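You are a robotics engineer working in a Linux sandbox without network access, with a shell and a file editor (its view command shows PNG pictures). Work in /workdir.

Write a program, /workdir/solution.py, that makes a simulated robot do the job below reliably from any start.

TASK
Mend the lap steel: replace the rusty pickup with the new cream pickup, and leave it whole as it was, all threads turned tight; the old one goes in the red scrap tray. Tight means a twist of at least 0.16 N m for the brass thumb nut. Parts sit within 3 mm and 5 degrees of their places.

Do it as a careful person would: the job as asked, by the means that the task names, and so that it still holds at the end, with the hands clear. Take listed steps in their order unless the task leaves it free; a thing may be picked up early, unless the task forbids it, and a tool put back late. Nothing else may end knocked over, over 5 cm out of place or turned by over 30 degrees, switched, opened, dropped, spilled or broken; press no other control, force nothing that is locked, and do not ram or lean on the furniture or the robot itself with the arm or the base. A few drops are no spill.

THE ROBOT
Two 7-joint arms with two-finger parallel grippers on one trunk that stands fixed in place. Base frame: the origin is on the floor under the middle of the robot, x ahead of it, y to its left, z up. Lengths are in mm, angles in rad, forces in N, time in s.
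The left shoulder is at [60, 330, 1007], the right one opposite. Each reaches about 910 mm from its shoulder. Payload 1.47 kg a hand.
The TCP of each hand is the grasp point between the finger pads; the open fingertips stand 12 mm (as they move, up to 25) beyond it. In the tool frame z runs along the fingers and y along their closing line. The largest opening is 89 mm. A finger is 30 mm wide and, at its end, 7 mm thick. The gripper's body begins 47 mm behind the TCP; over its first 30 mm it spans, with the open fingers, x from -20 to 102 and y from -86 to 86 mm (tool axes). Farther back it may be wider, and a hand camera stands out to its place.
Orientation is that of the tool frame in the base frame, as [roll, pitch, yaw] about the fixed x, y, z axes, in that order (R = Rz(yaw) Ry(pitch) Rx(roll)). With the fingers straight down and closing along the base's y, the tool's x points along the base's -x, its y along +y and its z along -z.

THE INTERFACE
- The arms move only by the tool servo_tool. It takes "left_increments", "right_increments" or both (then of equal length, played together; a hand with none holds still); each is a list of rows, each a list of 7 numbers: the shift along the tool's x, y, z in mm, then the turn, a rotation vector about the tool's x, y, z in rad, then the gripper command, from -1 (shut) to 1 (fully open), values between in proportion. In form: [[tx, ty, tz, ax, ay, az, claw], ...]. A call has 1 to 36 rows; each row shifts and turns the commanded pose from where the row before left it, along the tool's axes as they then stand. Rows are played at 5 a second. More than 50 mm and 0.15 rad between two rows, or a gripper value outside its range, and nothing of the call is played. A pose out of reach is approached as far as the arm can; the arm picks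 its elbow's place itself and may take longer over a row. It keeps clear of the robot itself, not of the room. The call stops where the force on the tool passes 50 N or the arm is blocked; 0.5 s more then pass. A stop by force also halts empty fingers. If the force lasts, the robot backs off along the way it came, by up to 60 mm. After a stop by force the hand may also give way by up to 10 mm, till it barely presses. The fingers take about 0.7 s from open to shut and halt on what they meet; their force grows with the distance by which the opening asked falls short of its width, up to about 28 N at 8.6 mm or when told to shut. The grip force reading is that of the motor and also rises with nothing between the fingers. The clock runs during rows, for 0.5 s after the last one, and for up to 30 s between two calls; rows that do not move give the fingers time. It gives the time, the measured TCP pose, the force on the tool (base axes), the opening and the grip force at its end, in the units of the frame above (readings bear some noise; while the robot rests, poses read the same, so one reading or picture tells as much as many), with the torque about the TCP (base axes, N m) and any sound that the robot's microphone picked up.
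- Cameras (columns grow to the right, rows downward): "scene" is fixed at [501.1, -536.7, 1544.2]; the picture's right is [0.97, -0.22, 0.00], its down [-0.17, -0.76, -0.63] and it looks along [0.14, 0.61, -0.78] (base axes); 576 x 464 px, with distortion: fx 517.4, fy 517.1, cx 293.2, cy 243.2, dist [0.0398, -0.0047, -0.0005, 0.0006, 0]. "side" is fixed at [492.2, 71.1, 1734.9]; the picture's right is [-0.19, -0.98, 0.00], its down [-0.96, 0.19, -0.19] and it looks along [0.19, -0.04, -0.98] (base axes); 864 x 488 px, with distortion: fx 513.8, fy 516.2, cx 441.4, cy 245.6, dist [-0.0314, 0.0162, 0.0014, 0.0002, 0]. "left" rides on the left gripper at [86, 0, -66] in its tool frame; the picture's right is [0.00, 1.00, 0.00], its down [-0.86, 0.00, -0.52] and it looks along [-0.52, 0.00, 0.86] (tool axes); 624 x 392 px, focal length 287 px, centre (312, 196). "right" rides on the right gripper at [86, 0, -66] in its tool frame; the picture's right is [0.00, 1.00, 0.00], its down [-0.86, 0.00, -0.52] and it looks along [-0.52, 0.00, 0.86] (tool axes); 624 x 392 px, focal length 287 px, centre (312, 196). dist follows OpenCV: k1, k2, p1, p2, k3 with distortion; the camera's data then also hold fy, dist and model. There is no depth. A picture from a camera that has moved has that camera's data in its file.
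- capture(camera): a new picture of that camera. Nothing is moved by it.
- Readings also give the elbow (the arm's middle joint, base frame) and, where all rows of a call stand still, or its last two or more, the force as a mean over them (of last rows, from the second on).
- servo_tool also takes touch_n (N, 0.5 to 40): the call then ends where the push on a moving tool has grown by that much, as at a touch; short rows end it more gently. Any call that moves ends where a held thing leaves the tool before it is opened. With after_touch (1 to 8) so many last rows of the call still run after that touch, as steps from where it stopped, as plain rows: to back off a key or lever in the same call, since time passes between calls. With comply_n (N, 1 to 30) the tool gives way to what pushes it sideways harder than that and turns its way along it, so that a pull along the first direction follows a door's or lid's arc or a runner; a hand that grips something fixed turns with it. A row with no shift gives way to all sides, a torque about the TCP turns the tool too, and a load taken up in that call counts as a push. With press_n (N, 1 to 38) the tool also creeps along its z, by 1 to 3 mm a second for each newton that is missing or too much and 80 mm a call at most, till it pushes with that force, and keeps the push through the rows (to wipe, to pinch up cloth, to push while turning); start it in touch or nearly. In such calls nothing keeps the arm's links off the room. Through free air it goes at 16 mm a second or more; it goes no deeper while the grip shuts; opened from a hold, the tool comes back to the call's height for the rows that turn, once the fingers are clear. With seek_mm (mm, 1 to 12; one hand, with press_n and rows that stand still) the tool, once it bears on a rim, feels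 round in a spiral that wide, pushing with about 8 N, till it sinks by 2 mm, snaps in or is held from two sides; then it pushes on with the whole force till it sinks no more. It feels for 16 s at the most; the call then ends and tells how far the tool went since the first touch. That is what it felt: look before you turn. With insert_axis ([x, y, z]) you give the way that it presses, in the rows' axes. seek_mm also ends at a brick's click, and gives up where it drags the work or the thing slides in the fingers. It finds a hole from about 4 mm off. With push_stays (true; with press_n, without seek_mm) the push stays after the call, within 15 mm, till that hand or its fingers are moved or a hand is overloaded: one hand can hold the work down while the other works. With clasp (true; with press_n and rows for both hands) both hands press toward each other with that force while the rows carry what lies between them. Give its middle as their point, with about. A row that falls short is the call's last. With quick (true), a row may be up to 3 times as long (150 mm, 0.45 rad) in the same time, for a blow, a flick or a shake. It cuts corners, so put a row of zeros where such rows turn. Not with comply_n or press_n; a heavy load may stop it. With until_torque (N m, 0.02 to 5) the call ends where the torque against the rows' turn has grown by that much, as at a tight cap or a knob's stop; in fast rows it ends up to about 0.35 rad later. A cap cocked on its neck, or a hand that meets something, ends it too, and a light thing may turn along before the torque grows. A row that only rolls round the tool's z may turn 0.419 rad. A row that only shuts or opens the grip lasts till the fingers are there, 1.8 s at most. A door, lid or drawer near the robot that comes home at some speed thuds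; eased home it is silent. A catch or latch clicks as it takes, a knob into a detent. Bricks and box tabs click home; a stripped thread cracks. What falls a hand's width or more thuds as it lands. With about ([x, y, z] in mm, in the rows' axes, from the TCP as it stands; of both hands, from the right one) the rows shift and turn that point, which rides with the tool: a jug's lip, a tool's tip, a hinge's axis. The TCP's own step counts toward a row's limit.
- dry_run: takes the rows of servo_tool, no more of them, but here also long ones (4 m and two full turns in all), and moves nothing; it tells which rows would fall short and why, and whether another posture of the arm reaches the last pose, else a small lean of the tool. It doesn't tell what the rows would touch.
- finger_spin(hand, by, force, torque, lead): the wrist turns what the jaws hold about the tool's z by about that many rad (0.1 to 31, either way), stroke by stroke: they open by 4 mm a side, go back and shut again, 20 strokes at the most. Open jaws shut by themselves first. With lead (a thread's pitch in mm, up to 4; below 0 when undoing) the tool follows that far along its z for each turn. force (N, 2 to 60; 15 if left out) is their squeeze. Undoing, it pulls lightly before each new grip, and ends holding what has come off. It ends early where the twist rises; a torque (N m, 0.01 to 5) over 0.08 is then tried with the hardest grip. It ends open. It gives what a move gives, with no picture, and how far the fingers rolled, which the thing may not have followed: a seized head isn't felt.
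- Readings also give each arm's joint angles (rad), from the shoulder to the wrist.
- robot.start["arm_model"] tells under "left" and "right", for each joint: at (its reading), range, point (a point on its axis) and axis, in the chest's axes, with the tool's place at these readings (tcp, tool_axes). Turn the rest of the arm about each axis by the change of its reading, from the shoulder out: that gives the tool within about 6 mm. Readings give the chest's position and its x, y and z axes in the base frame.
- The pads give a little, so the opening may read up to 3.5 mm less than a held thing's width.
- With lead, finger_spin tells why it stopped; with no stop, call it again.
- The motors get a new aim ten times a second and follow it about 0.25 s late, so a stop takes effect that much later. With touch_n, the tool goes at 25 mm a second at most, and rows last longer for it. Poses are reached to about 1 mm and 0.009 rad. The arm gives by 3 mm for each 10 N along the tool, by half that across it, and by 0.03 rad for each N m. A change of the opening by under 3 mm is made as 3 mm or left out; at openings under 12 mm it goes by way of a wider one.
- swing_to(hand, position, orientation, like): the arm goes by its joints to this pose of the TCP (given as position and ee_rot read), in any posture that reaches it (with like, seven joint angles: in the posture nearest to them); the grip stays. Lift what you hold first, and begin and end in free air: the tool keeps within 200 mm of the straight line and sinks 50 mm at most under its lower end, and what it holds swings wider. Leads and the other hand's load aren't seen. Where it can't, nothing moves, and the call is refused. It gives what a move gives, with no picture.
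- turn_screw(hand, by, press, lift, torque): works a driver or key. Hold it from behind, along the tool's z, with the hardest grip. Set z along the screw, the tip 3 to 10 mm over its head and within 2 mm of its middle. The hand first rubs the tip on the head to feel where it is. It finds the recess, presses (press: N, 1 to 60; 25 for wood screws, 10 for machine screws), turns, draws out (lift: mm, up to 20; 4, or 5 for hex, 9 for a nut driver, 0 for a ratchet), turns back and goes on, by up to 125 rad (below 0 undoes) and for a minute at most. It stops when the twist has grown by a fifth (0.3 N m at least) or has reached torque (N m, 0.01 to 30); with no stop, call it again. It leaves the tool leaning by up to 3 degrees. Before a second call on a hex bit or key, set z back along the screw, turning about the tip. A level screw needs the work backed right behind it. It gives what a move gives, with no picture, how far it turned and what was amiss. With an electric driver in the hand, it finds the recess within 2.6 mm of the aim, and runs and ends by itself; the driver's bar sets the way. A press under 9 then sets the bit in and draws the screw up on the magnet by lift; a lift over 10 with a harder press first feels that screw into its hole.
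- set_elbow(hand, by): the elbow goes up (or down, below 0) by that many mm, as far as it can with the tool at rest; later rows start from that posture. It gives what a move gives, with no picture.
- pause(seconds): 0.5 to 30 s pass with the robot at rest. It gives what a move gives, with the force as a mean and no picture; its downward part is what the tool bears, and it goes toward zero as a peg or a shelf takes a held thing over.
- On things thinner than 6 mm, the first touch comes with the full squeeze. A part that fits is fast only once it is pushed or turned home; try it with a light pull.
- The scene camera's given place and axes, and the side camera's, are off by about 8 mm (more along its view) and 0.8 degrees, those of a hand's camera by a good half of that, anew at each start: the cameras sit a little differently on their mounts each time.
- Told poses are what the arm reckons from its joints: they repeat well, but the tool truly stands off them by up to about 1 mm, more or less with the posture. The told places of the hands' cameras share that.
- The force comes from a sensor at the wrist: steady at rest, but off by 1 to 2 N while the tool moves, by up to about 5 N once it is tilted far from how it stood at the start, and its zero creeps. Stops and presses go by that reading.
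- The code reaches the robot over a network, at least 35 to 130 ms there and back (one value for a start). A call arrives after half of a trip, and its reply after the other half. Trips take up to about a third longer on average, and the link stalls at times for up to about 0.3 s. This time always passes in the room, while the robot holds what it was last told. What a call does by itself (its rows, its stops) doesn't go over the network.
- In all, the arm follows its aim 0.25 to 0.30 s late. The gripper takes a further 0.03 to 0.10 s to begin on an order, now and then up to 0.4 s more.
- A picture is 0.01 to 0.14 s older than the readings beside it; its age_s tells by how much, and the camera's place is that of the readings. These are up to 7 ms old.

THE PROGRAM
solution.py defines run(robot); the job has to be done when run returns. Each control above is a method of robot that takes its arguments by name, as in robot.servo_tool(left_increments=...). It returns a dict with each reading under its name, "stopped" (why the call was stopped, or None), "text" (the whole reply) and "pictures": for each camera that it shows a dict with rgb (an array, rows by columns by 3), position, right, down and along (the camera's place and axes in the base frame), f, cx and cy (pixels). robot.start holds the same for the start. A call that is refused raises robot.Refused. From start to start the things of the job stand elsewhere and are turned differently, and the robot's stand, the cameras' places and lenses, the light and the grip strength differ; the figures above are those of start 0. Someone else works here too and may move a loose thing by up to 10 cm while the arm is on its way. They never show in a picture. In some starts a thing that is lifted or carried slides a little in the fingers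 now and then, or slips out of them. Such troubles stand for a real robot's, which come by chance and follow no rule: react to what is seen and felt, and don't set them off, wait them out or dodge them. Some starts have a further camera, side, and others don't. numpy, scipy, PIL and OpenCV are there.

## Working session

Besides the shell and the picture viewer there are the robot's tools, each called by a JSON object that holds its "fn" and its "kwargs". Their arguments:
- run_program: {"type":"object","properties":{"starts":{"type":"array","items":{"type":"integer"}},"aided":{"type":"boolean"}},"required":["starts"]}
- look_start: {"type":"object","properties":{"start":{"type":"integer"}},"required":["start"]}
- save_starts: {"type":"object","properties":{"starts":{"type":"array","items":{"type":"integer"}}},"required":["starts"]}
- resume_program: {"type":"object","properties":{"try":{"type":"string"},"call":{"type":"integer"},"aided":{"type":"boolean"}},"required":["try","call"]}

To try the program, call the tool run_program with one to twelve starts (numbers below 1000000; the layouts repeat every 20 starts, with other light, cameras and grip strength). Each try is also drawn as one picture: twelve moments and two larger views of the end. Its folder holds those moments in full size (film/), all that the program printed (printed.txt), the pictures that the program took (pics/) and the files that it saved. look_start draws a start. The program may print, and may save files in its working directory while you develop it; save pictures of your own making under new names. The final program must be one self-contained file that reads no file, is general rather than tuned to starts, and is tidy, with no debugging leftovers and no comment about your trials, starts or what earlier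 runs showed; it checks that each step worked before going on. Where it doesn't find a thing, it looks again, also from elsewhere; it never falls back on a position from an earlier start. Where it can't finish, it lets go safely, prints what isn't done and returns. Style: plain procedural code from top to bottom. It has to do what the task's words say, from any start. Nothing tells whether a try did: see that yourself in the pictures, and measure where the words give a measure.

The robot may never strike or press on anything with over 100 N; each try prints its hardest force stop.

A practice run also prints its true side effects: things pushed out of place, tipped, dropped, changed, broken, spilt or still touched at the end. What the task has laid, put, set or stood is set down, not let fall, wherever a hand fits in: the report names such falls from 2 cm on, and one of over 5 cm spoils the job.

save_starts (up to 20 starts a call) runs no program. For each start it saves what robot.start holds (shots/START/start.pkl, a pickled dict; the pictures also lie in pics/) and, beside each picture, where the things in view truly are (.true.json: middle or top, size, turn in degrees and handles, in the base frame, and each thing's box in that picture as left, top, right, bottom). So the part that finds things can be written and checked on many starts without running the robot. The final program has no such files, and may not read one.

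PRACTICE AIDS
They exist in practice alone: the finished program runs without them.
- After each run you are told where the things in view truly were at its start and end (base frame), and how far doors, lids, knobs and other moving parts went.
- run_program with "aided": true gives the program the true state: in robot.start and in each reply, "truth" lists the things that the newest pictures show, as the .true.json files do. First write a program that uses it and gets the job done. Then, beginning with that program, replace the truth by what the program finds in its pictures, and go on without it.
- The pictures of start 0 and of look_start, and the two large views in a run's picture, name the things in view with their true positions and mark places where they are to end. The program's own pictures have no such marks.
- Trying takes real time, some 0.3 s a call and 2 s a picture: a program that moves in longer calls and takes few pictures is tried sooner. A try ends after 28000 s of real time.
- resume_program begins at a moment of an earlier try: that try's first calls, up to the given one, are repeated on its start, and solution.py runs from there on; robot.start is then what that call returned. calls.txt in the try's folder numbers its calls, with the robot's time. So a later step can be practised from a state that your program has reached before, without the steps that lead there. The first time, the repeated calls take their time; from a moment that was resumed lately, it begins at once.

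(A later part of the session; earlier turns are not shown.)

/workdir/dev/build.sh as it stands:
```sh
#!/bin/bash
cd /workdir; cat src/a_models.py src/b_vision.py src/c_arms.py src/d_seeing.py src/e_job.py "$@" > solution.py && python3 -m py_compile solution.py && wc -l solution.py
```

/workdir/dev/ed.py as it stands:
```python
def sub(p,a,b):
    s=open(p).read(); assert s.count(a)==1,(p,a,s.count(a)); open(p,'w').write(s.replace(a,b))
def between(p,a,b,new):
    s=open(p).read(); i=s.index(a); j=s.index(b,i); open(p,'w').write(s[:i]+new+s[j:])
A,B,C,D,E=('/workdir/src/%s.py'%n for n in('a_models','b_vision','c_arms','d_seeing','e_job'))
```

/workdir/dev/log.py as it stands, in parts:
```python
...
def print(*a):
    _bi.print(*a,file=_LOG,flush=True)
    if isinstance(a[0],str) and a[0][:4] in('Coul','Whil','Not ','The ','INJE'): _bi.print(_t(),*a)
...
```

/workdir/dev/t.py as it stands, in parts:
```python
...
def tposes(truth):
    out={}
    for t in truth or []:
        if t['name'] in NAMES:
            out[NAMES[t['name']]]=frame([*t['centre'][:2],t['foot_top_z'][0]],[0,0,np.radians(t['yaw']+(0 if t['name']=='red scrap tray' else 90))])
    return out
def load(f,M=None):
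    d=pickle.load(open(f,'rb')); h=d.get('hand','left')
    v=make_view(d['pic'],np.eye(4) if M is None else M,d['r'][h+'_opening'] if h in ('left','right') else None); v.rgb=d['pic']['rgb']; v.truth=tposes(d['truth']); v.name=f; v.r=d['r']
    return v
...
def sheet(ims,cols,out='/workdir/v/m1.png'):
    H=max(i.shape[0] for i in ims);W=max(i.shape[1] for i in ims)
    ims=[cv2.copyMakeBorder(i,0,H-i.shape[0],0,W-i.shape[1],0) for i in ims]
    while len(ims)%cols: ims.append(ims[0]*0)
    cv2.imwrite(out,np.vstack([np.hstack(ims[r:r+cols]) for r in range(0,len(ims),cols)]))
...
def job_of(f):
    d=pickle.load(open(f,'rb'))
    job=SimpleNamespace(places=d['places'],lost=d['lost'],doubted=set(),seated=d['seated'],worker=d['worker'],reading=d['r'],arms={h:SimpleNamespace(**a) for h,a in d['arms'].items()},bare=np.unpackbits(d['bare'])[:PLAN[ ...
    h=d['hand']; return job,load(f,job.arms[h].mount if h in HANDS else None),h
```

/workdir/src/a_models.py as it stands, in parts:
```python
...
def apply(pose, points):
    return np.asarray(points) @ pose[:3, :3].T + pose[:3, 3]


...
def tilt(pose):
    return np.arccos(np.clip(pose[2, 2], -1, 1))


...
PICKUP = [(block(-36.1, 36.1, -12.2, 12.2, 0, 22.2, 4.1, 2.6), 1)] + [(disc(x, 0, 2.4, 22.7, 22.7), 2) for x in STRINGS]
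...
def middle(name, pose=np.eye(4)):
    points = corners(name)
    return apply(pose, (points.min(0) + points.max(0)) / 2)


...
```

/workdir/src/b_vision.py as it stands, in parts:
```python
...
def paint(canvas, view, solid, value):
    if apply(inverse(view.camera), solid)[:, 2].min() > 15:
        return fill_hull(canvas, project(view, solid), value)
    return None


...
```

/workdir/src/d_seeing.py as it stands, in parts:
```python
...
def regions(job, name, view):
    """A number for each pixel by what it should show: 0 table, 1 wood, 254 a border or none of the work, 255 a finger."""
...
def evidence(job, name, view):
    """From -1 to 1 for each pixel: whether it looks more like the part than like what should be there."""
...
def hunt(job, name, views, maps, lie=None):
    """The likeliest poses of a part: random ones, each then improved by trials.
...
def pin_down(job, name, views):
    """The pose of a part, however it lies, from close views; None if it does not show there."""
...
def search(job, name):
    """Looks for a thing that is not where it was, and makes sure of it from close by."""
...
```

```bash
cd /workdir && grep -n "Could not\|INJECT\|PINNED" runs/028_start59/log.txt | cut -c1-170 | head -20; echo; grep -n "Could not\|INJECT\|PINNED" runs/028_start23/log.txt | cut -c1-170 | head -30; grep -h -B40 PINNED runs/028_start59/log.txt | grep "LOOK" | head -12
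```

```text
63:INJECT old pickup [734.9 182.7 791.4  -0.   -0.4   0.2]
64:Could not (as meant) the old pickup slipped from the fingers
98:  330 PINNED old pickup (array([735.3, 182.8, 794.2]), np.float64(0.0)) ([735.0, 181.0, 793.0], 0)
124:INJECT old pickup [735.1 173.8 791.3   0.1  -0.2   0.3]
125:Could not (as meant) the old pickup slipped from the fingers
157:  396 PINNED old pickup (array([736.2, 174. , 793.8]), np.float64(179.0)) ([736.0, 172.0, 793.0], 0)
197:INJECT old pickup [706.6 173.7 791.2  -0.   -0.5   0.1]
198:Could not (as meant) the old pickup slipped from the fingers
230:  497 PINNED old pickup False ([707.0, 172.0, 793.0], 0)
258:  521 PINNED old pickup False ([707.0, 172.0, 793.0], 0)
295:  543 PINNED old pickup False ([707.0, 172.0, 793.0], 0)
319:  567 PINNED old pickup False ([707.0, 172.0, 793.0], 0)
348:  593 PINNED old pickup False ([707.0, 172.0, 793.0], 0)
376:  614 PINNED old pickup False ([707.0, 172.0, 793.0], 0)
406:  640 PINNED old pickup False ([707.0, 172.0, 793.0], 0)
430:  668 PINNED old pickup False ([707.0, 172.0, 793.0], 0)
431:Could not yet back: the old pickup is nowhere to be seen.
461:  688 PINNED old pickup False ([707.0, 172.0, 793.0], 0)
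489:  709 PINNED old pickup False ([707.0, 172.0, 793.0], 0)
526:  730 PINNED old pickup False ([707.0, 172.0, 793.0], 0)

13:Could not yet find the guitar: the views do not agree.
23:Could not yet find the guitar: the views do not agree.
33:Could not yet find the guitar: the views do not agree.
97:INJECT old pickup [705.1 172.4 790.   -0.1   0.3  -0.1]
98:Could not (as meant) the old pickup slipped from the fingers
127:  431 PINNED old pickup False ([706.0, 172.0, 793.0], 0)
156:  454 PINNED old pickup False ([706.0, 172.0, 793.0], 0)
193:  476 PINNED old pickup (array([702.5, 189.9, 765.6]), np.float64(46.0)) ([706.0, 172.0, 793.0], 0)
196:Could not yet back: there is no way to take the old pickup as it lies.
223:  500 PINNED old pickup False ([706.0, 172.0, 793.0], 0)
251:  523 PINNED old pickup False ([706.0, 172.0, 793.0], 0)
288:  549 PINNED old pickup (array([734.8, 202.7, 785. ]), np.float64(173.0)) ([706.0, 172.0, 793.0], 0)
297:Could not yet back: the old pickup is not where it was.
323:  582 PINNED old pickup False ([706.0, 172.0, 793.0], 0)
351:  602 PINNED old pickup (array([734.8, 201.4, 779.5]), np.float64(176.0)) ([706.0, 172.0, 793.0], 0)
360:Could not yet back: the fingers met something on the way to the old pickup.
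385:  632 PINNED old pickup False ([706.0, 172.0, 793.0], 0)
413:  653 PINNED old pickup False ([706.0, 172.0, 793.0], 0)
450:  674 PINNED old pickup False ([706.0, 172.0, 793.0], 0)
473:  692 PINNED old pickup False ([706.0, 172.0, 793.0], 0)
511:  721 PINNED old pickup (array([733. , 199.9, 783.4]), np.float64(137.0)) ([706.0, 172.0, 793.0], 0)
520:Could not yet back: the old pickup is not where it was.
545:  753 PINNED old pickup False ([706.0, 172.0, 793.0], 0)
573:  775 PINNED old pickup False ([706.0, 172.0, 793.0], 0)
610:  802 PINNED old pickup False ([706.0, 172.0, 793.0], 0)
641:  829 PINNED old pickup False ([706.0, 172.0, 793.0], 0)
678:  852 PINNED old pickup (array([732.8, 200. , 783.2]), np.float64(137.0)) ([706.0, 172.0, 793.0], 0)
687:Could not yet back: the fingers missed the old pickup.
  302 LOOK 18 left approach
  323 LOOK 19 left look_at
  326 LOOK 20 left look_at
  330 LOOK 21 left look_at
  368 LOOK 26 left approach
  389 LOOK 27 left look_at
  392 LOOK 28 left look_at
  396 LOOK 29 left look_at
  470 LOOK 37 left approach
  490 LOOK 38 left look_at
  494 LOOK 39 left look_at
  497 LOOK 40 left look_at
```

```bash
cd /workdir && sed -n 98,127p runs/028_start23/log.txt | cut -c1-170; cat > dev/t6.py <<'EOF'
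exec(open('/workdir/dev/t.py').read())
ims=[]
for run,ids in (('028_start59',(38,39,40)),('028_start23',[int(a) for a in sys.argv[1:]])):
  for i in ids:
    job,v,h=job_of(f'runs/{run}/p{i:03}.pkl'); job.lost.add('old pickup')
    e=evidence(job,'old pickup',v)
    ims+=[v.rgb[40:330,130:500,::-1],cv2.cvtColor(np.uint8((e+1)*127),cv2.COLOR_GRAY2BGR)[40:330,130:500]]
sheet([cv2.resize(i,None,fx=1.25,fy=1.25) for i in ims],4)
EOF
python3 dev/t6.py $(sed -n 98,127p runs/028_start23/log.txt | awk '/LOOK/{print $3}')
```

```text
Could not (as meant) the old pickup slipped from the fingers
  420 HOME left 5.9s [687.9, 172.4, 825.9] [0.225, 0.756, 0.028, 1.36, -0.017, 1.031, 0.253] -> [-0.323, 0.19, -0.031, 1.689, 0.007, 1.267, -0.351]
  420 STEP back
  424 LOOK 32 left look_at
  428 LOOK 33 left look_at
  431 LOOK 34 left look_at
  431 HUNT old pickup 3 0
  431 HUNT old pickup 3 1.5707963267948966
  431 HUNT old pickup 3 -1.5707963267948966
  431 HUNT old pickup 3 3.141592653589793 [708.3 182.1 803.3 180.    0.  156.2]
  431 HUNT old pickup 3 None [702.6 164.4 754.   66.9 -18.5 178.3] [712.7 165.2 754.   64.6 -19.7 175.9]
       NO  old pickup [704.3 186.6 804.3 179.9   0.  153.2] moved 6.2 sup 0.15 merit -199 marks -1.00 col -1.00 | true [706.0, 172.0, 782.0] -90.0 0
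       NO  old pickup [ 702.6  164.1  761.5   69.9  -14.2 -179.9] moved 7.5 sup 0.33 merit -98 marks 0.39 col -1.00 | true [706.0, 172.0, 782.0] -90.0 0
       NO  old pickup [ 713.4  166.1  760.1   61.8  -19.3 -178.9] moved 6.2 sup 0.24 merit -166 marks 0.29 col -1.00 | true [706.0, 172.0, 782.0] -90.0 0
       NO  old pickup [709.4 164.7 750.4  64.7   0.7 179.4] moved 5.3 sup 0.23 merit -170 marks 0.24 col -1.00 | true [706.0, 172.0, 782.0] -90.0 0
       NO  old pickup [712.4 166.8 746.7  55.7 -23.6 179.7] moved 4.3 sup 0.22 merit -173 marks 0.19 col -1.00 | true [706.0, 172.0, 782.0] -90.0 0
       NO  old pickup [704.  179.9 755.7  24.2  -0.1   0.1] moved 8.0 sup 0.26 merit -179 marks 0.09 col -1.00 | true [706.0, 172.0, 782.0] -90.0 0
       NO  old pickup [735.2 202.1 764.7   9.2   1.3   0.1] moved 5.9 sup 0.50 merit -1 marks 0.06 col -1.00 | true [706.0, 172.0, 782.0] -90.0 0
       NO  old pickup [706.6 170.9 777.2 155.7 -15.5 180. ] moved 9.2 sup 0.27 merit -118 marks -1.00 col -1.00 | true [706.0, 172.0, 782.0] -90.0 0
       NO  old pickup [ 704.9  184.8  775.5 -104.8   -5.5  179.1] moved 13.1 sup 0.37 merit -68 marks -1.00 col -1.00 | true [706.0, 172.0, 782.0] -90.0 0
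       NO  old pickup [ 703.3  179.9  755.5  -24.3   -2.  -180. ] moved 7.5 sup 0.25 merit -189 marks 0.07 col -1.00 | true [706.0, 172.0, 782.0] -90.0 0
       NO  old pickup [735.5 208.5 770.1  52.5   1.4   0.5] moved 8.6 sup 0.51 merit 4 marks 0.28 col -1.00 | true [706.0, 172.0, 782.0] -90.0 0
       NO  old pickup [735.6 211.9 777.5 101.1   0.1  -0.1] moved 4.4 sup 0.78 merit 151 marks -1.00 col -1.00 | true [706.0, 172.0, 782.0] -90.0 0
       NO  old pickup [734.3 208.6 788.6 126.9   1.4   0.5] moved 6.0 sup 0.55 merit 26 marks -1.00 col -1.00 | true [706.0, 172.0, 782.0] -90.0 0
       NO  old pickup [735.4 202.  784.7 172.3  -2.7  -2. ] moved 8.5 sup 0.63 merit 72 marks -1.00 col -1.00 | true [706.0, 172.0, 782.0] -90.0 0
       NO  old pickup [ 734.3  194.1  791.6 -150.2    1.     0.4] moved 3.4 sup 0.55 merit 27 marks -1.00 col -1.00 | true [706.0, 172.0, 782.0] -90.0 0
       NO  old pickup [ 735.9  190.1  775.6 -106.8    0.5    0.3] moved 6.4 sup 0.80 merit 159 marks -1.00 col -1.00 | true [706.0, 172.0, 782.0] -90.0 0
       NO  old pickup [734.2 190.7 776.9 -58.1   2.5   1. ] moved 2.6 sup 0.52 merit 17 marks 0.25 col -1.00 | true [706.0, 172.0, 782.0] -90.0 0
       NO  old pickup [688.3 172.6 783.3  -0.8   3.1   0.2] moved 2.6 sup 0.30 merit -170 marks 0.18 col -1.00 | true [706.0, 172.0, 782.0] -90.0 0
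  431 PINNED old pickup False ([706.0, 172.0, 793.0], 0)
```

View /workdir/v/m1.png

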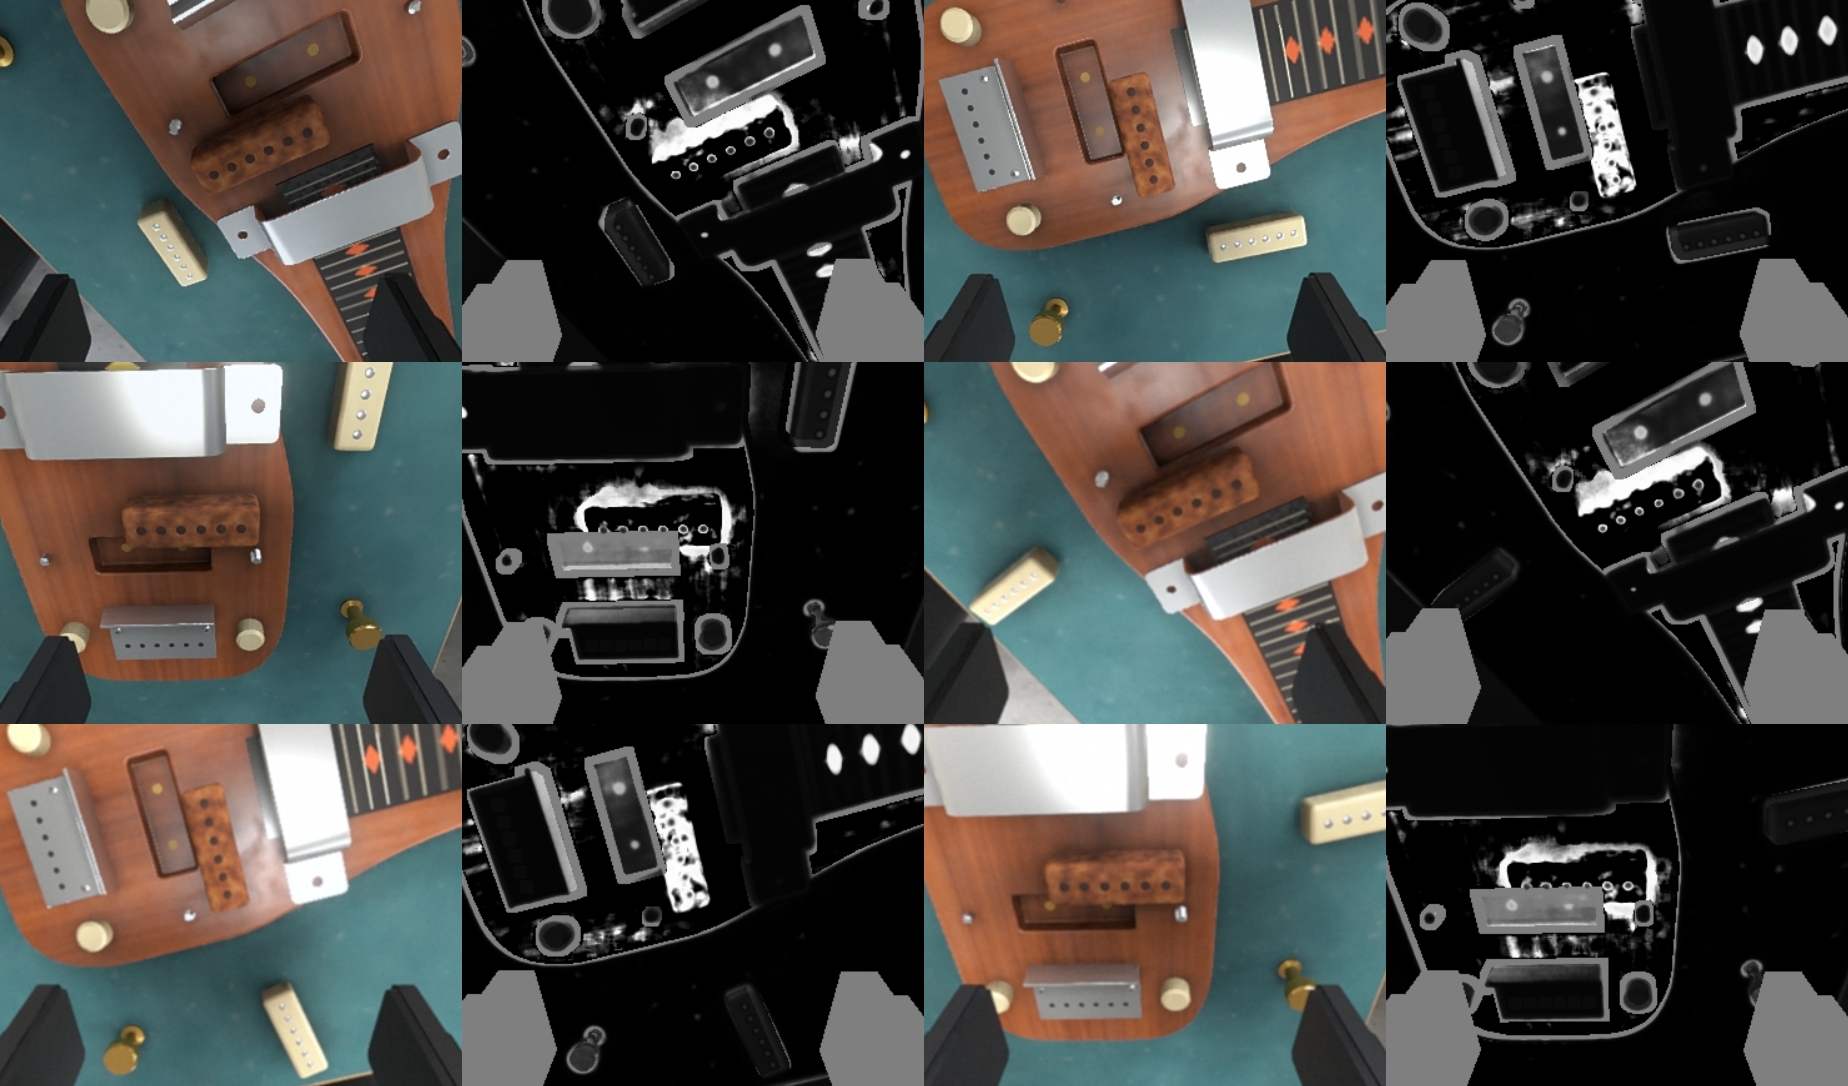

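```bash
cd /workdir && cat > dev/rust_data.py <<'EOF'
exec(open('/workdir/dev/t.py').read())
import re,os
cases=[]
for log in sorted(glob.glob('runs/0[2-9]*_start*/log.txt')):
    run=log[:-8]; looks=[]; last=None
    for l in open(log):
        if ' LOOK ' in l: looks.append(int(l.split()[2]))
        if 'PINNED old pickup' in l:
            m=re.search(r'\(\[([\d.\-]+), ([\d.\-]+), ([\d.\-]+)\], (\d+)\)\s*$',l)
            if not m: continue
            c=np.array([float(x) for x in m.groups()[:3]]); tl=int(m.group(4)); ids=looks[-3:]
            if last is not None and np.linalg.norm(c-last)<1 and sum(k[0]==run and np.linalg.norm(k[3]-c)<1 for k in cases)>=1: continue
            d=pickle.load(open(f'{run}/p{ids[0]:03}.pkl','rb'))
            if 'bare' not in d: continue
            pose=None; nf=f'{run}/p{ids[-1]+1:03}.pkl'
            if 'False' not in l and os.path.exists(nf):
                p=pickle.load(open(nf,'rb'))['places']['old pickup']
                if np.linalg.norm(middle('old pickup',p)-c)<3.5: pose=p
            if pose is None and tl==0:
                for i in ids:
                    t=tposes(pickle.load(open(f'{run}/p{i:03}.pkl','rb'))['truth']).get('old pickup')
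                    if t is not None: pose=t
            last=c; cases.append((run,ids,pose,c,tl))
pickle.dump(cases,open('dev/rust_cases.pkl','wb'))
for c in cases: print(c[0],c[1],c[2] is not None,c[3],c[4])
EOF
python3 dev/rust_data.py
```

```text
runs/022_start16 [27, 28, 29] True [598. 180. 751.] 180
runs/022_start16 [31, 32, 33] True [598. 181. 751.] 180
runs/023_start19 [19, 20, 21] True [735. 200. 783.] 0
runs/023_start19 [23, 24, 25] True [570. 171. 751.] 0
runs/023_start28 [20, 21, 22] False [736. 151. 788.] 47
runs/023_start41 [19, 20, 21] True [735.  99. 783.] 0
runs/023_start50 [22, 23, 24] True [603. -12. 751.] 0
runs/024_start16 [20, 21, 22] True [613. 223. 751.] 180
runs/024_start16 [24, 25, 26] True [597. 241. 752.] 90
runs/024_start16 [31, 32, 33] True [540.  55. 752.] 90
runs/024_start16 [35, 36, 37] False [617.  14. 752.] 90
runs/024_start16 [45, 46, 47] True [605.  17. 751.] 180
runs/024_start16 [55, 56, 57] True [613.  10. 751.] 0
runs/024_start18 [23, 24, 25] True [735.  81. 793.] 0
runs/024_start18 [27, 28, 29] True [686.  82. 793.] 0
runs/024_start18 [31, 32, 33] True [576.  89. 751.] 0
runs/024_start26 [19, 20, 21] True [735. 181. 793.] 0
runs/024_start26 [26, 27, 28] True [595. -56. 751.] 180
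runs/024_start26 [30, 31, 32] True [594. -42. 751.] 180
runs/024_start26 [37, 38, 39] True [576. -76. 776.] 90
runs/024_start28 [20, 21, 22] True [735. 150. 787.] 51
runs/024_start28 [24, 25, 26] True [614. 105. 766.] 81
runs/024_start28 [31, 32, 33] True [592.  22. 776.] 90
runs/024_start28 [38, 39, 40] True [612. -43. 751.] 0
runs/024_start59 [21, 22, 23] True [735. 168. 793.] 0
runs/028_start11 [19, 20, 21] True [687.  73. 793.] 0
runs/028_start11 [47, 48, 49] True [689.  74. 793.] 0
runs/028_start11 [58, 59, 60] True [735.  99. 783.] 0
runs/028_start11 [62, 63, 64] True [734.  81. 793.] 0
runs/028_start11 [69, 70, 71] True [696.  72. 793.] 0
runs/028_start11 [76, 77, 78] True [668.  71. 793.] 0
runs/028_start23 [32, 33, 34] True [706. 172. 793.] 0
runs/028_start33 [22, 23, 24] True [661. 272. 793.] 0
runs/028_start33 [29, 30, 31] True [685. 272. 793.] 0
runs/028_start33 [36, 37, 38] True [736. 272. 793.] 0
runs/028_start33 [43, 44, 45] True [609. 270. 776.] 90
runs/028_start33 [60, 61, 62] True [683. 272. 793.] 0
runs/028_start33 [67, 68, 69] True [651. 272. 793.] 0
runs/028_start44 [21, 22, 23] True [605. 279. 752.] 90
runs/028_start44 [27, 28, 29] True [573. 304. 752.] 90
runs/028_start44 [89, 90, 91] True [518. 353. 752.] 90
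runs/028_start50 [19, 20, 21] True [627. 180. 777.] 70
runs/028_start50 [25, 26, 27] True [588. 213. 752.] 90
runs/028_start59 [19, 20, 21] True [735. 181. 793.] 0
runs/028_start59 [27, 28, 29] True [736. 172. 793.] 0
runs/028_start59 [38, 39, 40] True [707. 172. 793.] 0
```

```bash
cd /workdir && cat > dev/rust_feat.py <<'EOF'
exec(open('/workdir/dev/t.py').read())
cases=pickle.load(open('dev/rust_cases.pkl','rb')); N='old pickup'
def G(a,s): return cv2.GaussianBlur(np.float32(a),(0,0),s)
def feats(v,wood):
    w=np.float32(wood); c=v.colour
    avg=lambda a,s:G(a*w,s)/(G(w,s)+1e-6)
    light,rg,gb=c[...,0],c[...,1],c[...,2]
    med=np.median(c[wood],0)
    mottle=cv2.medianBlur(np.uint8(np.minimum(abs(light-avg(light,3))*wood*1000,255)),7)
    hp=light-G(light,3)
    e=cv2.cornerMinEigenVal(np.float32(G(light,1.0)),5,3)
    e2=cv2.cornerMinEigenVal(np.float32(G(light,1.0)),9,3)
    # hue residual
    A=np.c_[rg[wood],np.ones(wood.sum())]; k=np.linalg.lstsq(A,gb[wood],rcond=None)[0]
    hue=G(gb-k[0]*rg-k[1],1.5)
    return dict(dlight=light-avg(light,40),drg=G(rg,1.5)-med[1],dgb=G(gb,1.5)-med[2],hue=hue,hue1=G(gb-rg,1.5)-(med[2]-med[1]),
       mottle=np.log(mottle+1.),eig=0.5*np.log(e+1e-9)-0.5*np.median(np.log(e[wood]+1e-9)),eig2=0.5*np.log(e2+1e-9)-0.5*np.median(np.log(e2[wood]+1e-9)),eigabs=0.5*np.log(e+1e-9)),k,med
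X=[];Y=[];ims=[];K=[]
for run,ids,pose,c,tl in cases:
    if pose is None or c[2]<785: continue
    for i in ids:
        job,v,h=job_of(f'{run}/p{i:03}.pkl'); job.lost.add(N)
        wood=regions(job,N,v)==1
        m=np.zeros_like(v.blind); paint(m,v,apply(pose,PICKUP[0][0]),1)
        pos=(cv2.erode(m,np.ones((5,5)))>0)&wood; neg=(cv2.dilate(m,np.ones((7,7)))==0)&wood
        F,k,med=feats(v,wood); A=np.dstack(list(F.values()))
        rng=np.random.default_rng(0)
        for mask,y in((pos,1),(neg,0)):
            a=A[mask]
            if len(a)>50: X.append(a[rng.choice(len(a),400)]); Y.append(np.full(400,y)); K.append(np.full(400,len(ims)))
        if i==ids[1]: print(run,i,'k',k.round(2),'med',med.round(2),'pos',np.median(A[pos],0).round(2))
        ims.append((v.rgb,A,wood))
X=np.vstack(X);Y=np.concatenate(Y); names=list(F)
from scipy.stats import rankdata
def auc(s): r=rankdata(s); n=Y.sum(); return (r[Y==1].sum()-n*(n+1)/2)/n/(len(Y)-n)
for n,x in zip(names,X.T): print(n,'auc %.3f'%auc(x),np.percentile(x[Y==1],[10,50,90]).round(2),np.percentile(x[Y==0],[10,50,90]).round(2))
def logit(cols):
    A=np.c_[X[:,[names.index(c) for c in cols]],np.ones(len(X))]; w=np.zeros(A.shape[1])
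    for _ in range(15):
        p=1/(1+np.exp(-A@w)); w+=np.linalg.solve(A.T@(A*(p*(1-p))[:,None])+1e-3*np.eye(len(w)),A.T@(Y-p))
    print(cols,w.round(2),'auc %.4f'%auc(A@w),'err %.3f'%((A@w>0)!=Y).mean()); return w
for cols in (names,['dlight','drg','dgb'],['drg','dgb'],['hue1','eig'],['hue1','eig2'],['drg','dgb','eig2'],['drg','dgb','eig'],['dlight','drg','dgb','eig2'],['dlight','drg','dgb','mottle'],['hue1','mottle']): logit(cols)
pickle.dump((ims,names),open('/tmp/rust_ims.pkl','wb'))
EOF
python3 dev/rust_feat.py
```

```text
runs/024_start18 24 k [ 0.91 -0.46] med [0.04 0.88 0.32] pos [-0.14  0.01  0.07  0.04  0.05  3.89  1.4   1.52 -3.52]
runs/024_start18 28 k [ 0.97 -0.51] med [0.04 0.88 0.33] pos [-0.19  0.01  0.07  0.04  0.05  4.08  1.51  1.64 -3.42]
runs/024_start26 20 k [ 0.94 -0.49] med [0.07 0.88 0.33] pos [-0.16  0.01  0.07  0.04  0.05  3.93  1.61  1.67 -3.49]
runs/024_start28 21 k [ 0.92 -0.48] med [0.08 0.87 0.31] pos [nan nan nan nan nan nan nan nan nan]
runs/024_start59 22 k [ 0.91 -0.47] med [0.08 0.88 0.32] pos [-0.07  0.01  0.07  0.04  0.05  3.99  1.6   1.67 -3.49]
runs/028_start11 20 k [ 1.02 -0.56] med [0.08 0.89 0.35] pos [-0.18  0.01  0.06  0.03  0.04  3.85  1.56  1.69 -3.59]
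runs/028_start11 48 k [ 1.02 -0.55] med [0.08 0.89 0.34] pos [-0.18  0.    0.05  0.03  0.04  3.85  1.6   1.69 -3.57]
runs/028_start11 63 k [ 0.99 -0.53] med [0.06 0.89 0.34] pos [-0.16  0.01  0.06  0.03  0.04  3.83  1.57  1.65 -3.57]
runs/028_start11 70 k [ 1.01 -0.55] med [0.08 0.89 0.35] pos [-0.17  0.01  0.05  0.03  0.03  3.81  1.57  1.64 -3.6 ]
runs/028_start11 77 k [ 1.05 -0.58] med [0.07 0.9  0.35] pos [-0.19 -0.01  0.04  0.03  0.04  3.83  1.6   1.67 -3.61]
runs/028_start23 33 k [ 0.98 -0.52] med [0.07 0.87 0.33] pos [-0.16  0.01  0.06  0.03  0.03  3.66  1.45  1.55 -3.76]
runs/028_start33 23 k [ 0.99 -0.53] med [0.06 0.87 0.32] pos [-0.2   0.01  0.06  0.03  0.04  3.85  1.47  1.53 -3.56]
runs/028_start33 30 k [ 0.98 -0.52] med [0.04 0.87 0.33] pos [-0.19  0.01  0.06  0.03  0.04  3.89  1.43  1.55 -3.58]
runs/028_start33 37 k [ 0.98 -0.52] med [0.02 0.88 0.34] pos [-0.1   0.01  0.06  0.03  0.04  3.83  1.39  1.48 -3.54]
runs/028_start33 61 k [ 1.01 -0.54] med [0.05 0.88 0.34] pos [-0.2   0.    0.05  0.03  0.04  3.91  1.49  1.57 -3.51]
runs/028_start33 68 k [ 0.96 -0.5 ] med [0.07 0.86 0.32] pos [-0.21  0.01  0.06  0.03  0.04  3.91  1.53  1.58 -3.57]
runs/028_start59 20 k [ 0.88 -0.44] med [0.09 0.87 0.31] pos [-0.14  0.01  0.07  0.04  0.04  3.97  1.65  1.75 -3.5 ]
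runs/028_start59 28 k [ 0.91 -0.46] med [0.1  0.89 0.33] pos [-0.14  0.01  0.06  0.04  0.04  3.91  1.59  1.7  -3.55]
runs/028_start59 39 k [ 0.91 -0.47] med [0.12 0.88 0.33] pos [-0.15  0.    0.05  0.03  0.04  3.97  1.59  1.68 -3.58]
dlight auc 0.366 [-0.35 -0.06  0.17] [-0.1   0.01  0.13]
drg auc 0.561 [-0.05  0.01  0.06] [-0.16 -0.    0.06]
dgb auc 0.725 [-0.05  0.06  0.15] [-0.17 -0.    0.09]
hue auc 0.781 [-0.01  0.03  0.11] [-0.04 -0.01  0.04]
hue1 auc 0.775 [-0.01  0.04  0.12] [-0.03  0.    0.05]
mottle auc 0.980 [3.22 3.89 4.58] [1.61 2.3  2.89]
eig auc 0.979 [0.81 1.44 2.31] [-0.71 -0.08  0.6 ]
eig2 auc 0.984 [0.94 1.49 2.27] [-0.62 -0.07  0.61]
eigabs auc 0.978 [-4.2  -3.61 -2.75] [-5.78 -5.1  -4.37]
['dlight', 'drg', 'dgb', 'hue', 'hue1', 'mottle', 'eig', 'eig2', 'eigabs'] [  2.59  30.33 -17.62  81.92 -47.9    3.56  -0.01   3.83   1.79  -5.8 ] auc 0.9971 err 0.023
['dlight', 'drg', 'dgb'] [ -6.41 -32.76  33.81  -1.09] auc 0.8491 err 0.215
['drg', 'dgb'] [-22.04  25.77  -0.68] auc 0.7841 err 0.286
['hue1', 'eig'] [18.14  5.07 -4.01] auc 0.9825 err 0.065
['hue1', 'eig2'] [11.55  5.42 -4.43] auc 0.9852 err 0.057
['drg', 'dgb', 'eig2'] [-4.66 10.87  5.43 -4.37] auc 0.9862 err 0.057
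['drg', 'dgb', 'eig'] [-11.7   17.26   5.1   -3.99] auc 0.9833 err 0.063
['dlight', 'drg', 'dgb', 'eig2'] [ 0.55 -3.53 10.15  5.49 -4.38] auc 0.9863 err 0.057
['dlight', 'drg', 'dgb', 'mottle'] [ -2.43 -17.63  23.78   5.06 -16.17] auc 0.9857 err 0.048
['hue1', 'mottle'] [ 22.25   5.08 -16.13] auc 0.9838 err 0.051
numpy/_core/fromnumeric.py:3860: RuntimeWarning: Mean of empty slice.
  return _methods._mean(a, axis=axis, dtype=dtype,
numpy/_core/_methods.py:136: RuntimeWarning: invalid value encountered in divide
  ret = um.true_divide(
```

```bash
cd /workdir && cat >> dev/rust_feat.py <<'EOF'
print()
for cols in (['mottle','eig2'],['mottle','eig2','hue1'],['mottle','eig2','hue']): w=logit(cols)
out=[]
for rgb,A,wood in ims[30:33]+ims[-3:]:
    f=dict(zip(names,A.transpose(2,0,1)))
    for e in (None,np.clip((f['mottle']-3.15)*2,-1,1),np.clip((f['eig2']-0.85)*2.5,-1,1),np.clip((f['eig2']-0.85)+(f['mottle']-3.15),-1,1)):
        out.append((rgb[...,::-1] if e is None else cv2.cvtColor(np.uint8((e*wood+1)*127),cv2.COLOR_GRAY2BGR))[60:280,130:500])
sheet(out,4)
EOF
python3 dev/rust_feat.py 2>&1 | tail -4
```

```text
['mottle', 'eig2'] [  3.31   4.78 -13.99] auc 0.9948 err 0.029
['mottle', 'eig2', 'hue1'] [  3.36   4.52  14.21 -14.18] auc 0.9954 err 0.028
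['mottle', 'eig2', 'hue'] [  3.36   4.51  17.27 -14.08] auc 0.9956 err 0.028
```

View /workdir/v/m1.png

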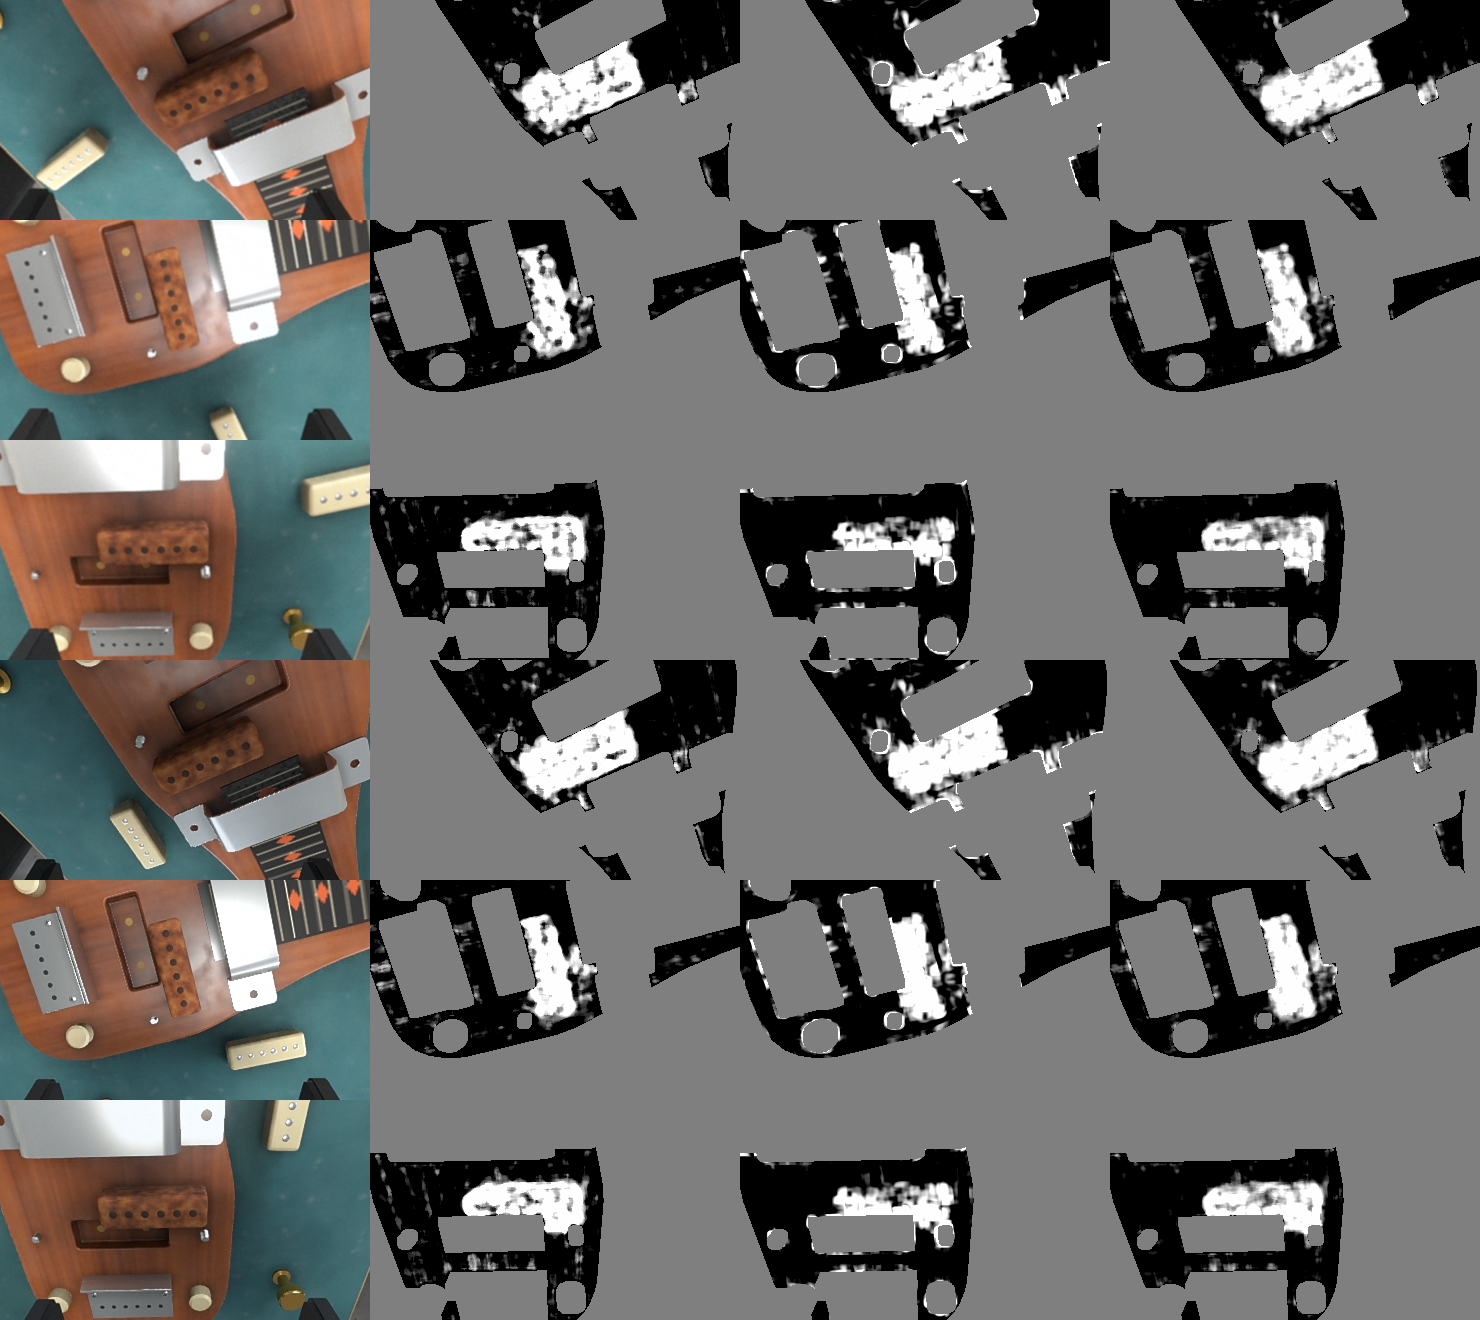

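```bash
cd /workdir && cat > /tmp/e.py <<'EOF'
exec(open('/workdir/dev/ed.py').read())
between(D,'    wood = numbers == 1\n','    return np.float32(signs)','''    wood = numbers == 1
    if name == "old pickup" and wood.any():  # rust has the colour of wood, but is mottled
        light = view.colour[..., 0]
        smooth = cv2.GaussianBlur(light * wood, (0, 0), 3) / cv2.GaussianBlur(wood + 1e-6, (0, 0), 3)
        mottle = cv2.medianBlur(np.uint8(np.minimum(abs(light - smooth) * wood * 1000, 255)), 7)[wood]
        signs[wood] = 2 * np.clip((mottle - np.median(mottle) - 4) / 20, 0, 1) * np.minimum(3 * like[wood], 1) - 1
''')
EOF
python3 /tmp/e.py; cat > dev/rust_test.py <<'EOF'
exec(open('/workdir/dev/t.py').read())
cases=pickle.load(open('dev/rust_cases.pkl','rb')); N='old pickup'
for run,ids,pose,c,tl in cases[int(sys.argv[1])::2]:
    V=[]
    for i in ids:
        job,v,h=job_of(f'{run}/p{i:03}.pkl'); V.append(v)
    job.lost.add(N); maps=[evidence(job,N,v) for v in V]
    t=time.time(); P=pin_down(job,N,V); t=time.time()-t
    H=[p for lie in (0,np.pi/2,None) for p in hunt(job,N,V,maps,lie)[:2]]
    hd=min([np.linalg.norm(middle(N,p)-c) for p in H],default=99)
    ok=P is not None and np.linalg.norm(middle(N,P)-c)<3.5
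    print('ok ' if ok else 'BAD',run,ids,c,tl,'hunt %.1f'%hd,P is not None and (middle(N,P).round(1),np.degrees(tilt(P)).round()),'%.1fs'%t,flush=True)
EOF
export OMP_NUM_THREADS=1 OPENBLAS_NUM_THREADS=1; (python3 dev/rust_test.py 0 > /tmp/o0 & python3 dev/rust_test.py 1 > /tmp/o1; wait); sort -k2 /tmp/o0 /tmp/o1
```

```text
ok  runs/022_start16 [27, 28, 29] [598. 180. 751.] 180 hunt 1.1 (array([598.3, 181.1, 749.8]), np.float64(180.0)) 6.4s
ok  runs/022_start16 [31, 32, 33] [598. 181. 751.] 180 hunt 1.0 (array([598.3, 181.5, 750.5]), np.float64(180.0)) 6.9s
ok  runs/023_start19 [19, 20, 21] [735. 200. 783.] 0 hunt 5.9 (array([733.8, 199.9, 782.6]), np.float64(2.0)) 6.1s
ok  runs/023_start19 [23, 24, 25] [570. 171. 751.] 0 hunt 0.6 (array([569.7, 170.7, 752.3]), np.float64(1.0)) 6.4s
ok  runs/023_start28 [20, 21, 22] [736. 151. 788.] 47 hunt 5.9 (array([736.2, 151.8, 788.1]), np.float64(46.0)) 6.1s
ok  runs/023_start41 [19, 20, 21] [735.  99. 783.] 0 hunt 7.4 (array([736.2,  99.7, 783. ]), np.float64(0.0)) 6.0s
ok  runs/023_start50 [22, 23, 24] [603. -12. 751.] 0 hunt 0.6 (array([601.9, -12.2, 753. ]), np.float64(1.0)) 5.8s
ok  runs/024_start16 [20, 21, 22] [613. 223. 751.] 180 hunt 2.6 (array([613.1, 222.9, 752.7]), np.float64(180.0)) 5.9s
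ok  runs/024_start16 [24, 25, 26] [597. 241. 752.] 90 hunt 0.8 (array([597.2, 241.6, 752.1]), np.float64(180.0)) 6.0s
ok  runs/024_start16 [31, 32, 33] [540.  55. 752.] 90 hunt 0.8 (array([539.8,  56.2, 752.9]), np.float64(90.0)) 5.8s
ok  runs/024_start16 [45, 46, 47] [605.  17. 751.] 180 hunt 0.5 (array([604.6,  17.2, 751.1]), np.float64(179.0)) 6.0s
ok  runs/024_start16 [55, 56, 57] [613.  10. 751.] 0 hunt 0.9 (array([613. ,  10.3, 751.1]), np.float64(1.0)) 7.2s
ok  runs/024_start18 [23, 24, 25] [735.  81. 793.] 0 hunt 2.2 (array([735.7,  81.4, 793.3]), np.float64(0.0)) 6.5s
ok  runs/024_start18 [27, 28, 29] [686.  82. 793.] 0 hunt 1.2 (array([686.7,  81.8, 793.2]), np.float64(0.0)) 6.9s
ok  runs/024_start18 [31, 32, 33] [576.  89. 751.] 0 hunt 0.9 (array([577. ,  89.2, 751.2]), np.float64(0.0)) 7.0s
ok  runs/024_start26 [19, 20, 21] [735. 181. 793.] 0 hunt 2.2 (array([734.4, 180.8, 793.4]), np.float64(0.0)) 6.9s
ok  runs/024_start26 [26, 27, 28] [595. -56. 751.] 180 hunt 1.6 (array([593.9, -55.7, 750.7]), np.float64(180.0)) 6.7s
ok  runs/024_start26 [30, 31, 32] [594. -42. 751.] 180 hunt 0.8 (array([592.9, -42.2, 752.2]), np.float64(180.0)) 6.7s
ok  runs/024_start26 [37, 38, 39] [576. -76. 776.] 90 hunt 1.9 (array([575.4, -75.4, 776.1]), np.float64(90.0)) 6.5s
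ok  runs/024_start28 [20, 21, 22] [735. 150. 787.] 51 hunt 7.2 (array([735.8, 150.7, 787.7]), np.float64(51.0)) 7.1s
ok  runs/024_start28 [24, 25, 26] [614. 105. 766.] 81 hunt 1.7 (array([614.9, 105.2, 765.9]), np.float64(158.0)) 6.9s
ok  runs/024_start28 [31, 32, 33] [592.  22. 776.] 90 hunt 0.6 (array([592.3,  21.8, 775.7]), np.float64(89.0)) 6.4s
ok  runs/024_start28 [38, 39, 40] [612. -43. 751.] 0 hunt 0.8 (array([611.4, -43.6, 751.8]), np.float64(0.0)) 7.0s
ok  runs/024_start59 [21, 22, 23] [735. 168. 793.] 0 hunt 1.0 (array([735.6, 169.7, 793.6]), np.float64(0.0)) 6.1s
ok  runs/028_start11 [19, 20, 21] [687.  73. 793.] 0 hunt 2.0 (array([686.5,  72.1, 793.1]), np.float64(0.0)) 6.6s
ok  runs/028_start11 [47, 48, 49] [689.  74. 793.] 0 hunt 1.3 (array([687.6,  74. , 793.4]), np.float64(0.0)) 6.7s
ok  runs/028_start11 [58, 59, 60] [735.  99. 783.] 0 hunt 8.4 (array([734. ,  98.7, 782.7]), np.float64(0.0)) 6.8s
ok  runs/028_start11 [62, 63, 64] [734.  81. 793.] 0 hunt 3.5 (array([733.5,  80.4, 793.3]), np.float64(0.0)) 7.2s
ok  runs/028_start11 [69, 70, 71] [696.  72. 793.] 0 hunt 0.8 (array([695.1,  71.5, 793.7]), np.float64(0.0)) 6.9s
ok  runs/028_start11 [76, 77, 78] [668.  71. 793.] 0 hunt 1.5 (array([666.4,  70.4, 794.4]), np.float64(1.0)) 6.5s
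ok  runs/028_start23 [32, 33, 34] [706. 172. 793.] 0 hunt 1.0 (array([706.2, 172.8, 793.6]), np.float64(0.0)) 6.5s
ok  runs/028_start33 [22, 23, 24] [661. 272. 793.] 0 hunt 0.3 (array([660. , 271.5, 793.2]), np.float64(1.0)) 6.9s
ok  runs/028_start33 [29, 30, 31] [685. 272. 793.] 0 hunt 1.1 (array([684.4, 271.7, 793.2]), np.float64(0.0)) 6.7s
ok  runs/028_start33 [36, 37, 38] [736. 272. 793.] 0 hunt 2.2 (array([736. , 271.4, 793.2]), np.float64(0.0)) 6.4s
ok  runs/028_start33 [43, 44, 45] [609. 270. 776.] 90 hunt 1.7 (array([608.2, 270. , 775.7]), np.float64(90.0)) 6.4s
ok  runs/028_start33 [60, 61, 62] [683. 272. 793.] 0 hunt 0.5 (array([682.5, 272.1, 793.1]), np.float64(0.0)) 6.7s
ok  runs/028_start33 [67, 68, 69] [651. 272. 793.] 0 hunt 0.9 (array([650.7, 271.3, 792.9]), np.float64(1.0)) 6.9s
ok  runs/028_start44 [21, 22, 23] [605. 279. 752.] 90 hunt 1.5 (array([603.6, 278.1, 752.6]), np.float64(180.0)) 7.1s
ok  runs/028_start44 [27, 28, 29] [573. 304. 752.] 90 hunt 1.3 (array([571.8, 302.4, 752.5]), np.float64(90.0)) 6.9s
ok  runs/028_start44 [89, 90, 91] [518. 353. 752.] 90 hunt 1.5 (array([516.5, 351.2, 752.5]), np.float64(87.0)) 7.1s
ok  runs/028_start50 [19, 20, 21] [627. 180. 777.] 70 hunt 0.5 (array([626.4, 178.9, 776.8]), np.float64(108.0)) 6.5s
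ok  runs/028_start50 [25, 26, 27] [588. 213. 752.] 90 hunt 0.8 (array([589. , 212.1, 753.3]), np.float64(90.0)) 7.0s
ok  runs/028_start59 [19, 20, 21] [735. 181. 793.] 0 hunt 0.5 (array([735.3, 182.8, 794.2]), np.float64(0.0)) 6.8s
ok  runs/028_start59 [27, 28, 29] [736. 172. 793.] 0 hunt 1.2 (array([736.2, 174. , 794. ]), np.float64(0.0)) 6.9s
ok  runs/028_start59 [38, 39, 40] [707. 172. 793.] 0 hunt 1.5 (array([707.4, 173.6, 793.5]), np.float64(1.0)) 6.7s
BAD runs/024_start16 [35, 36, 37] [617.  14. 752.] 90 hunt 0.4 (array([617.3,  15.2, 748.6]), np.float64(89.0)) 6.6s
```

```bash
cd /workdir && echo "TRIES=10" > dev/full.py && dev/build.sh dev/log.py dev/full.py
```

```text
1530 solution.py
```

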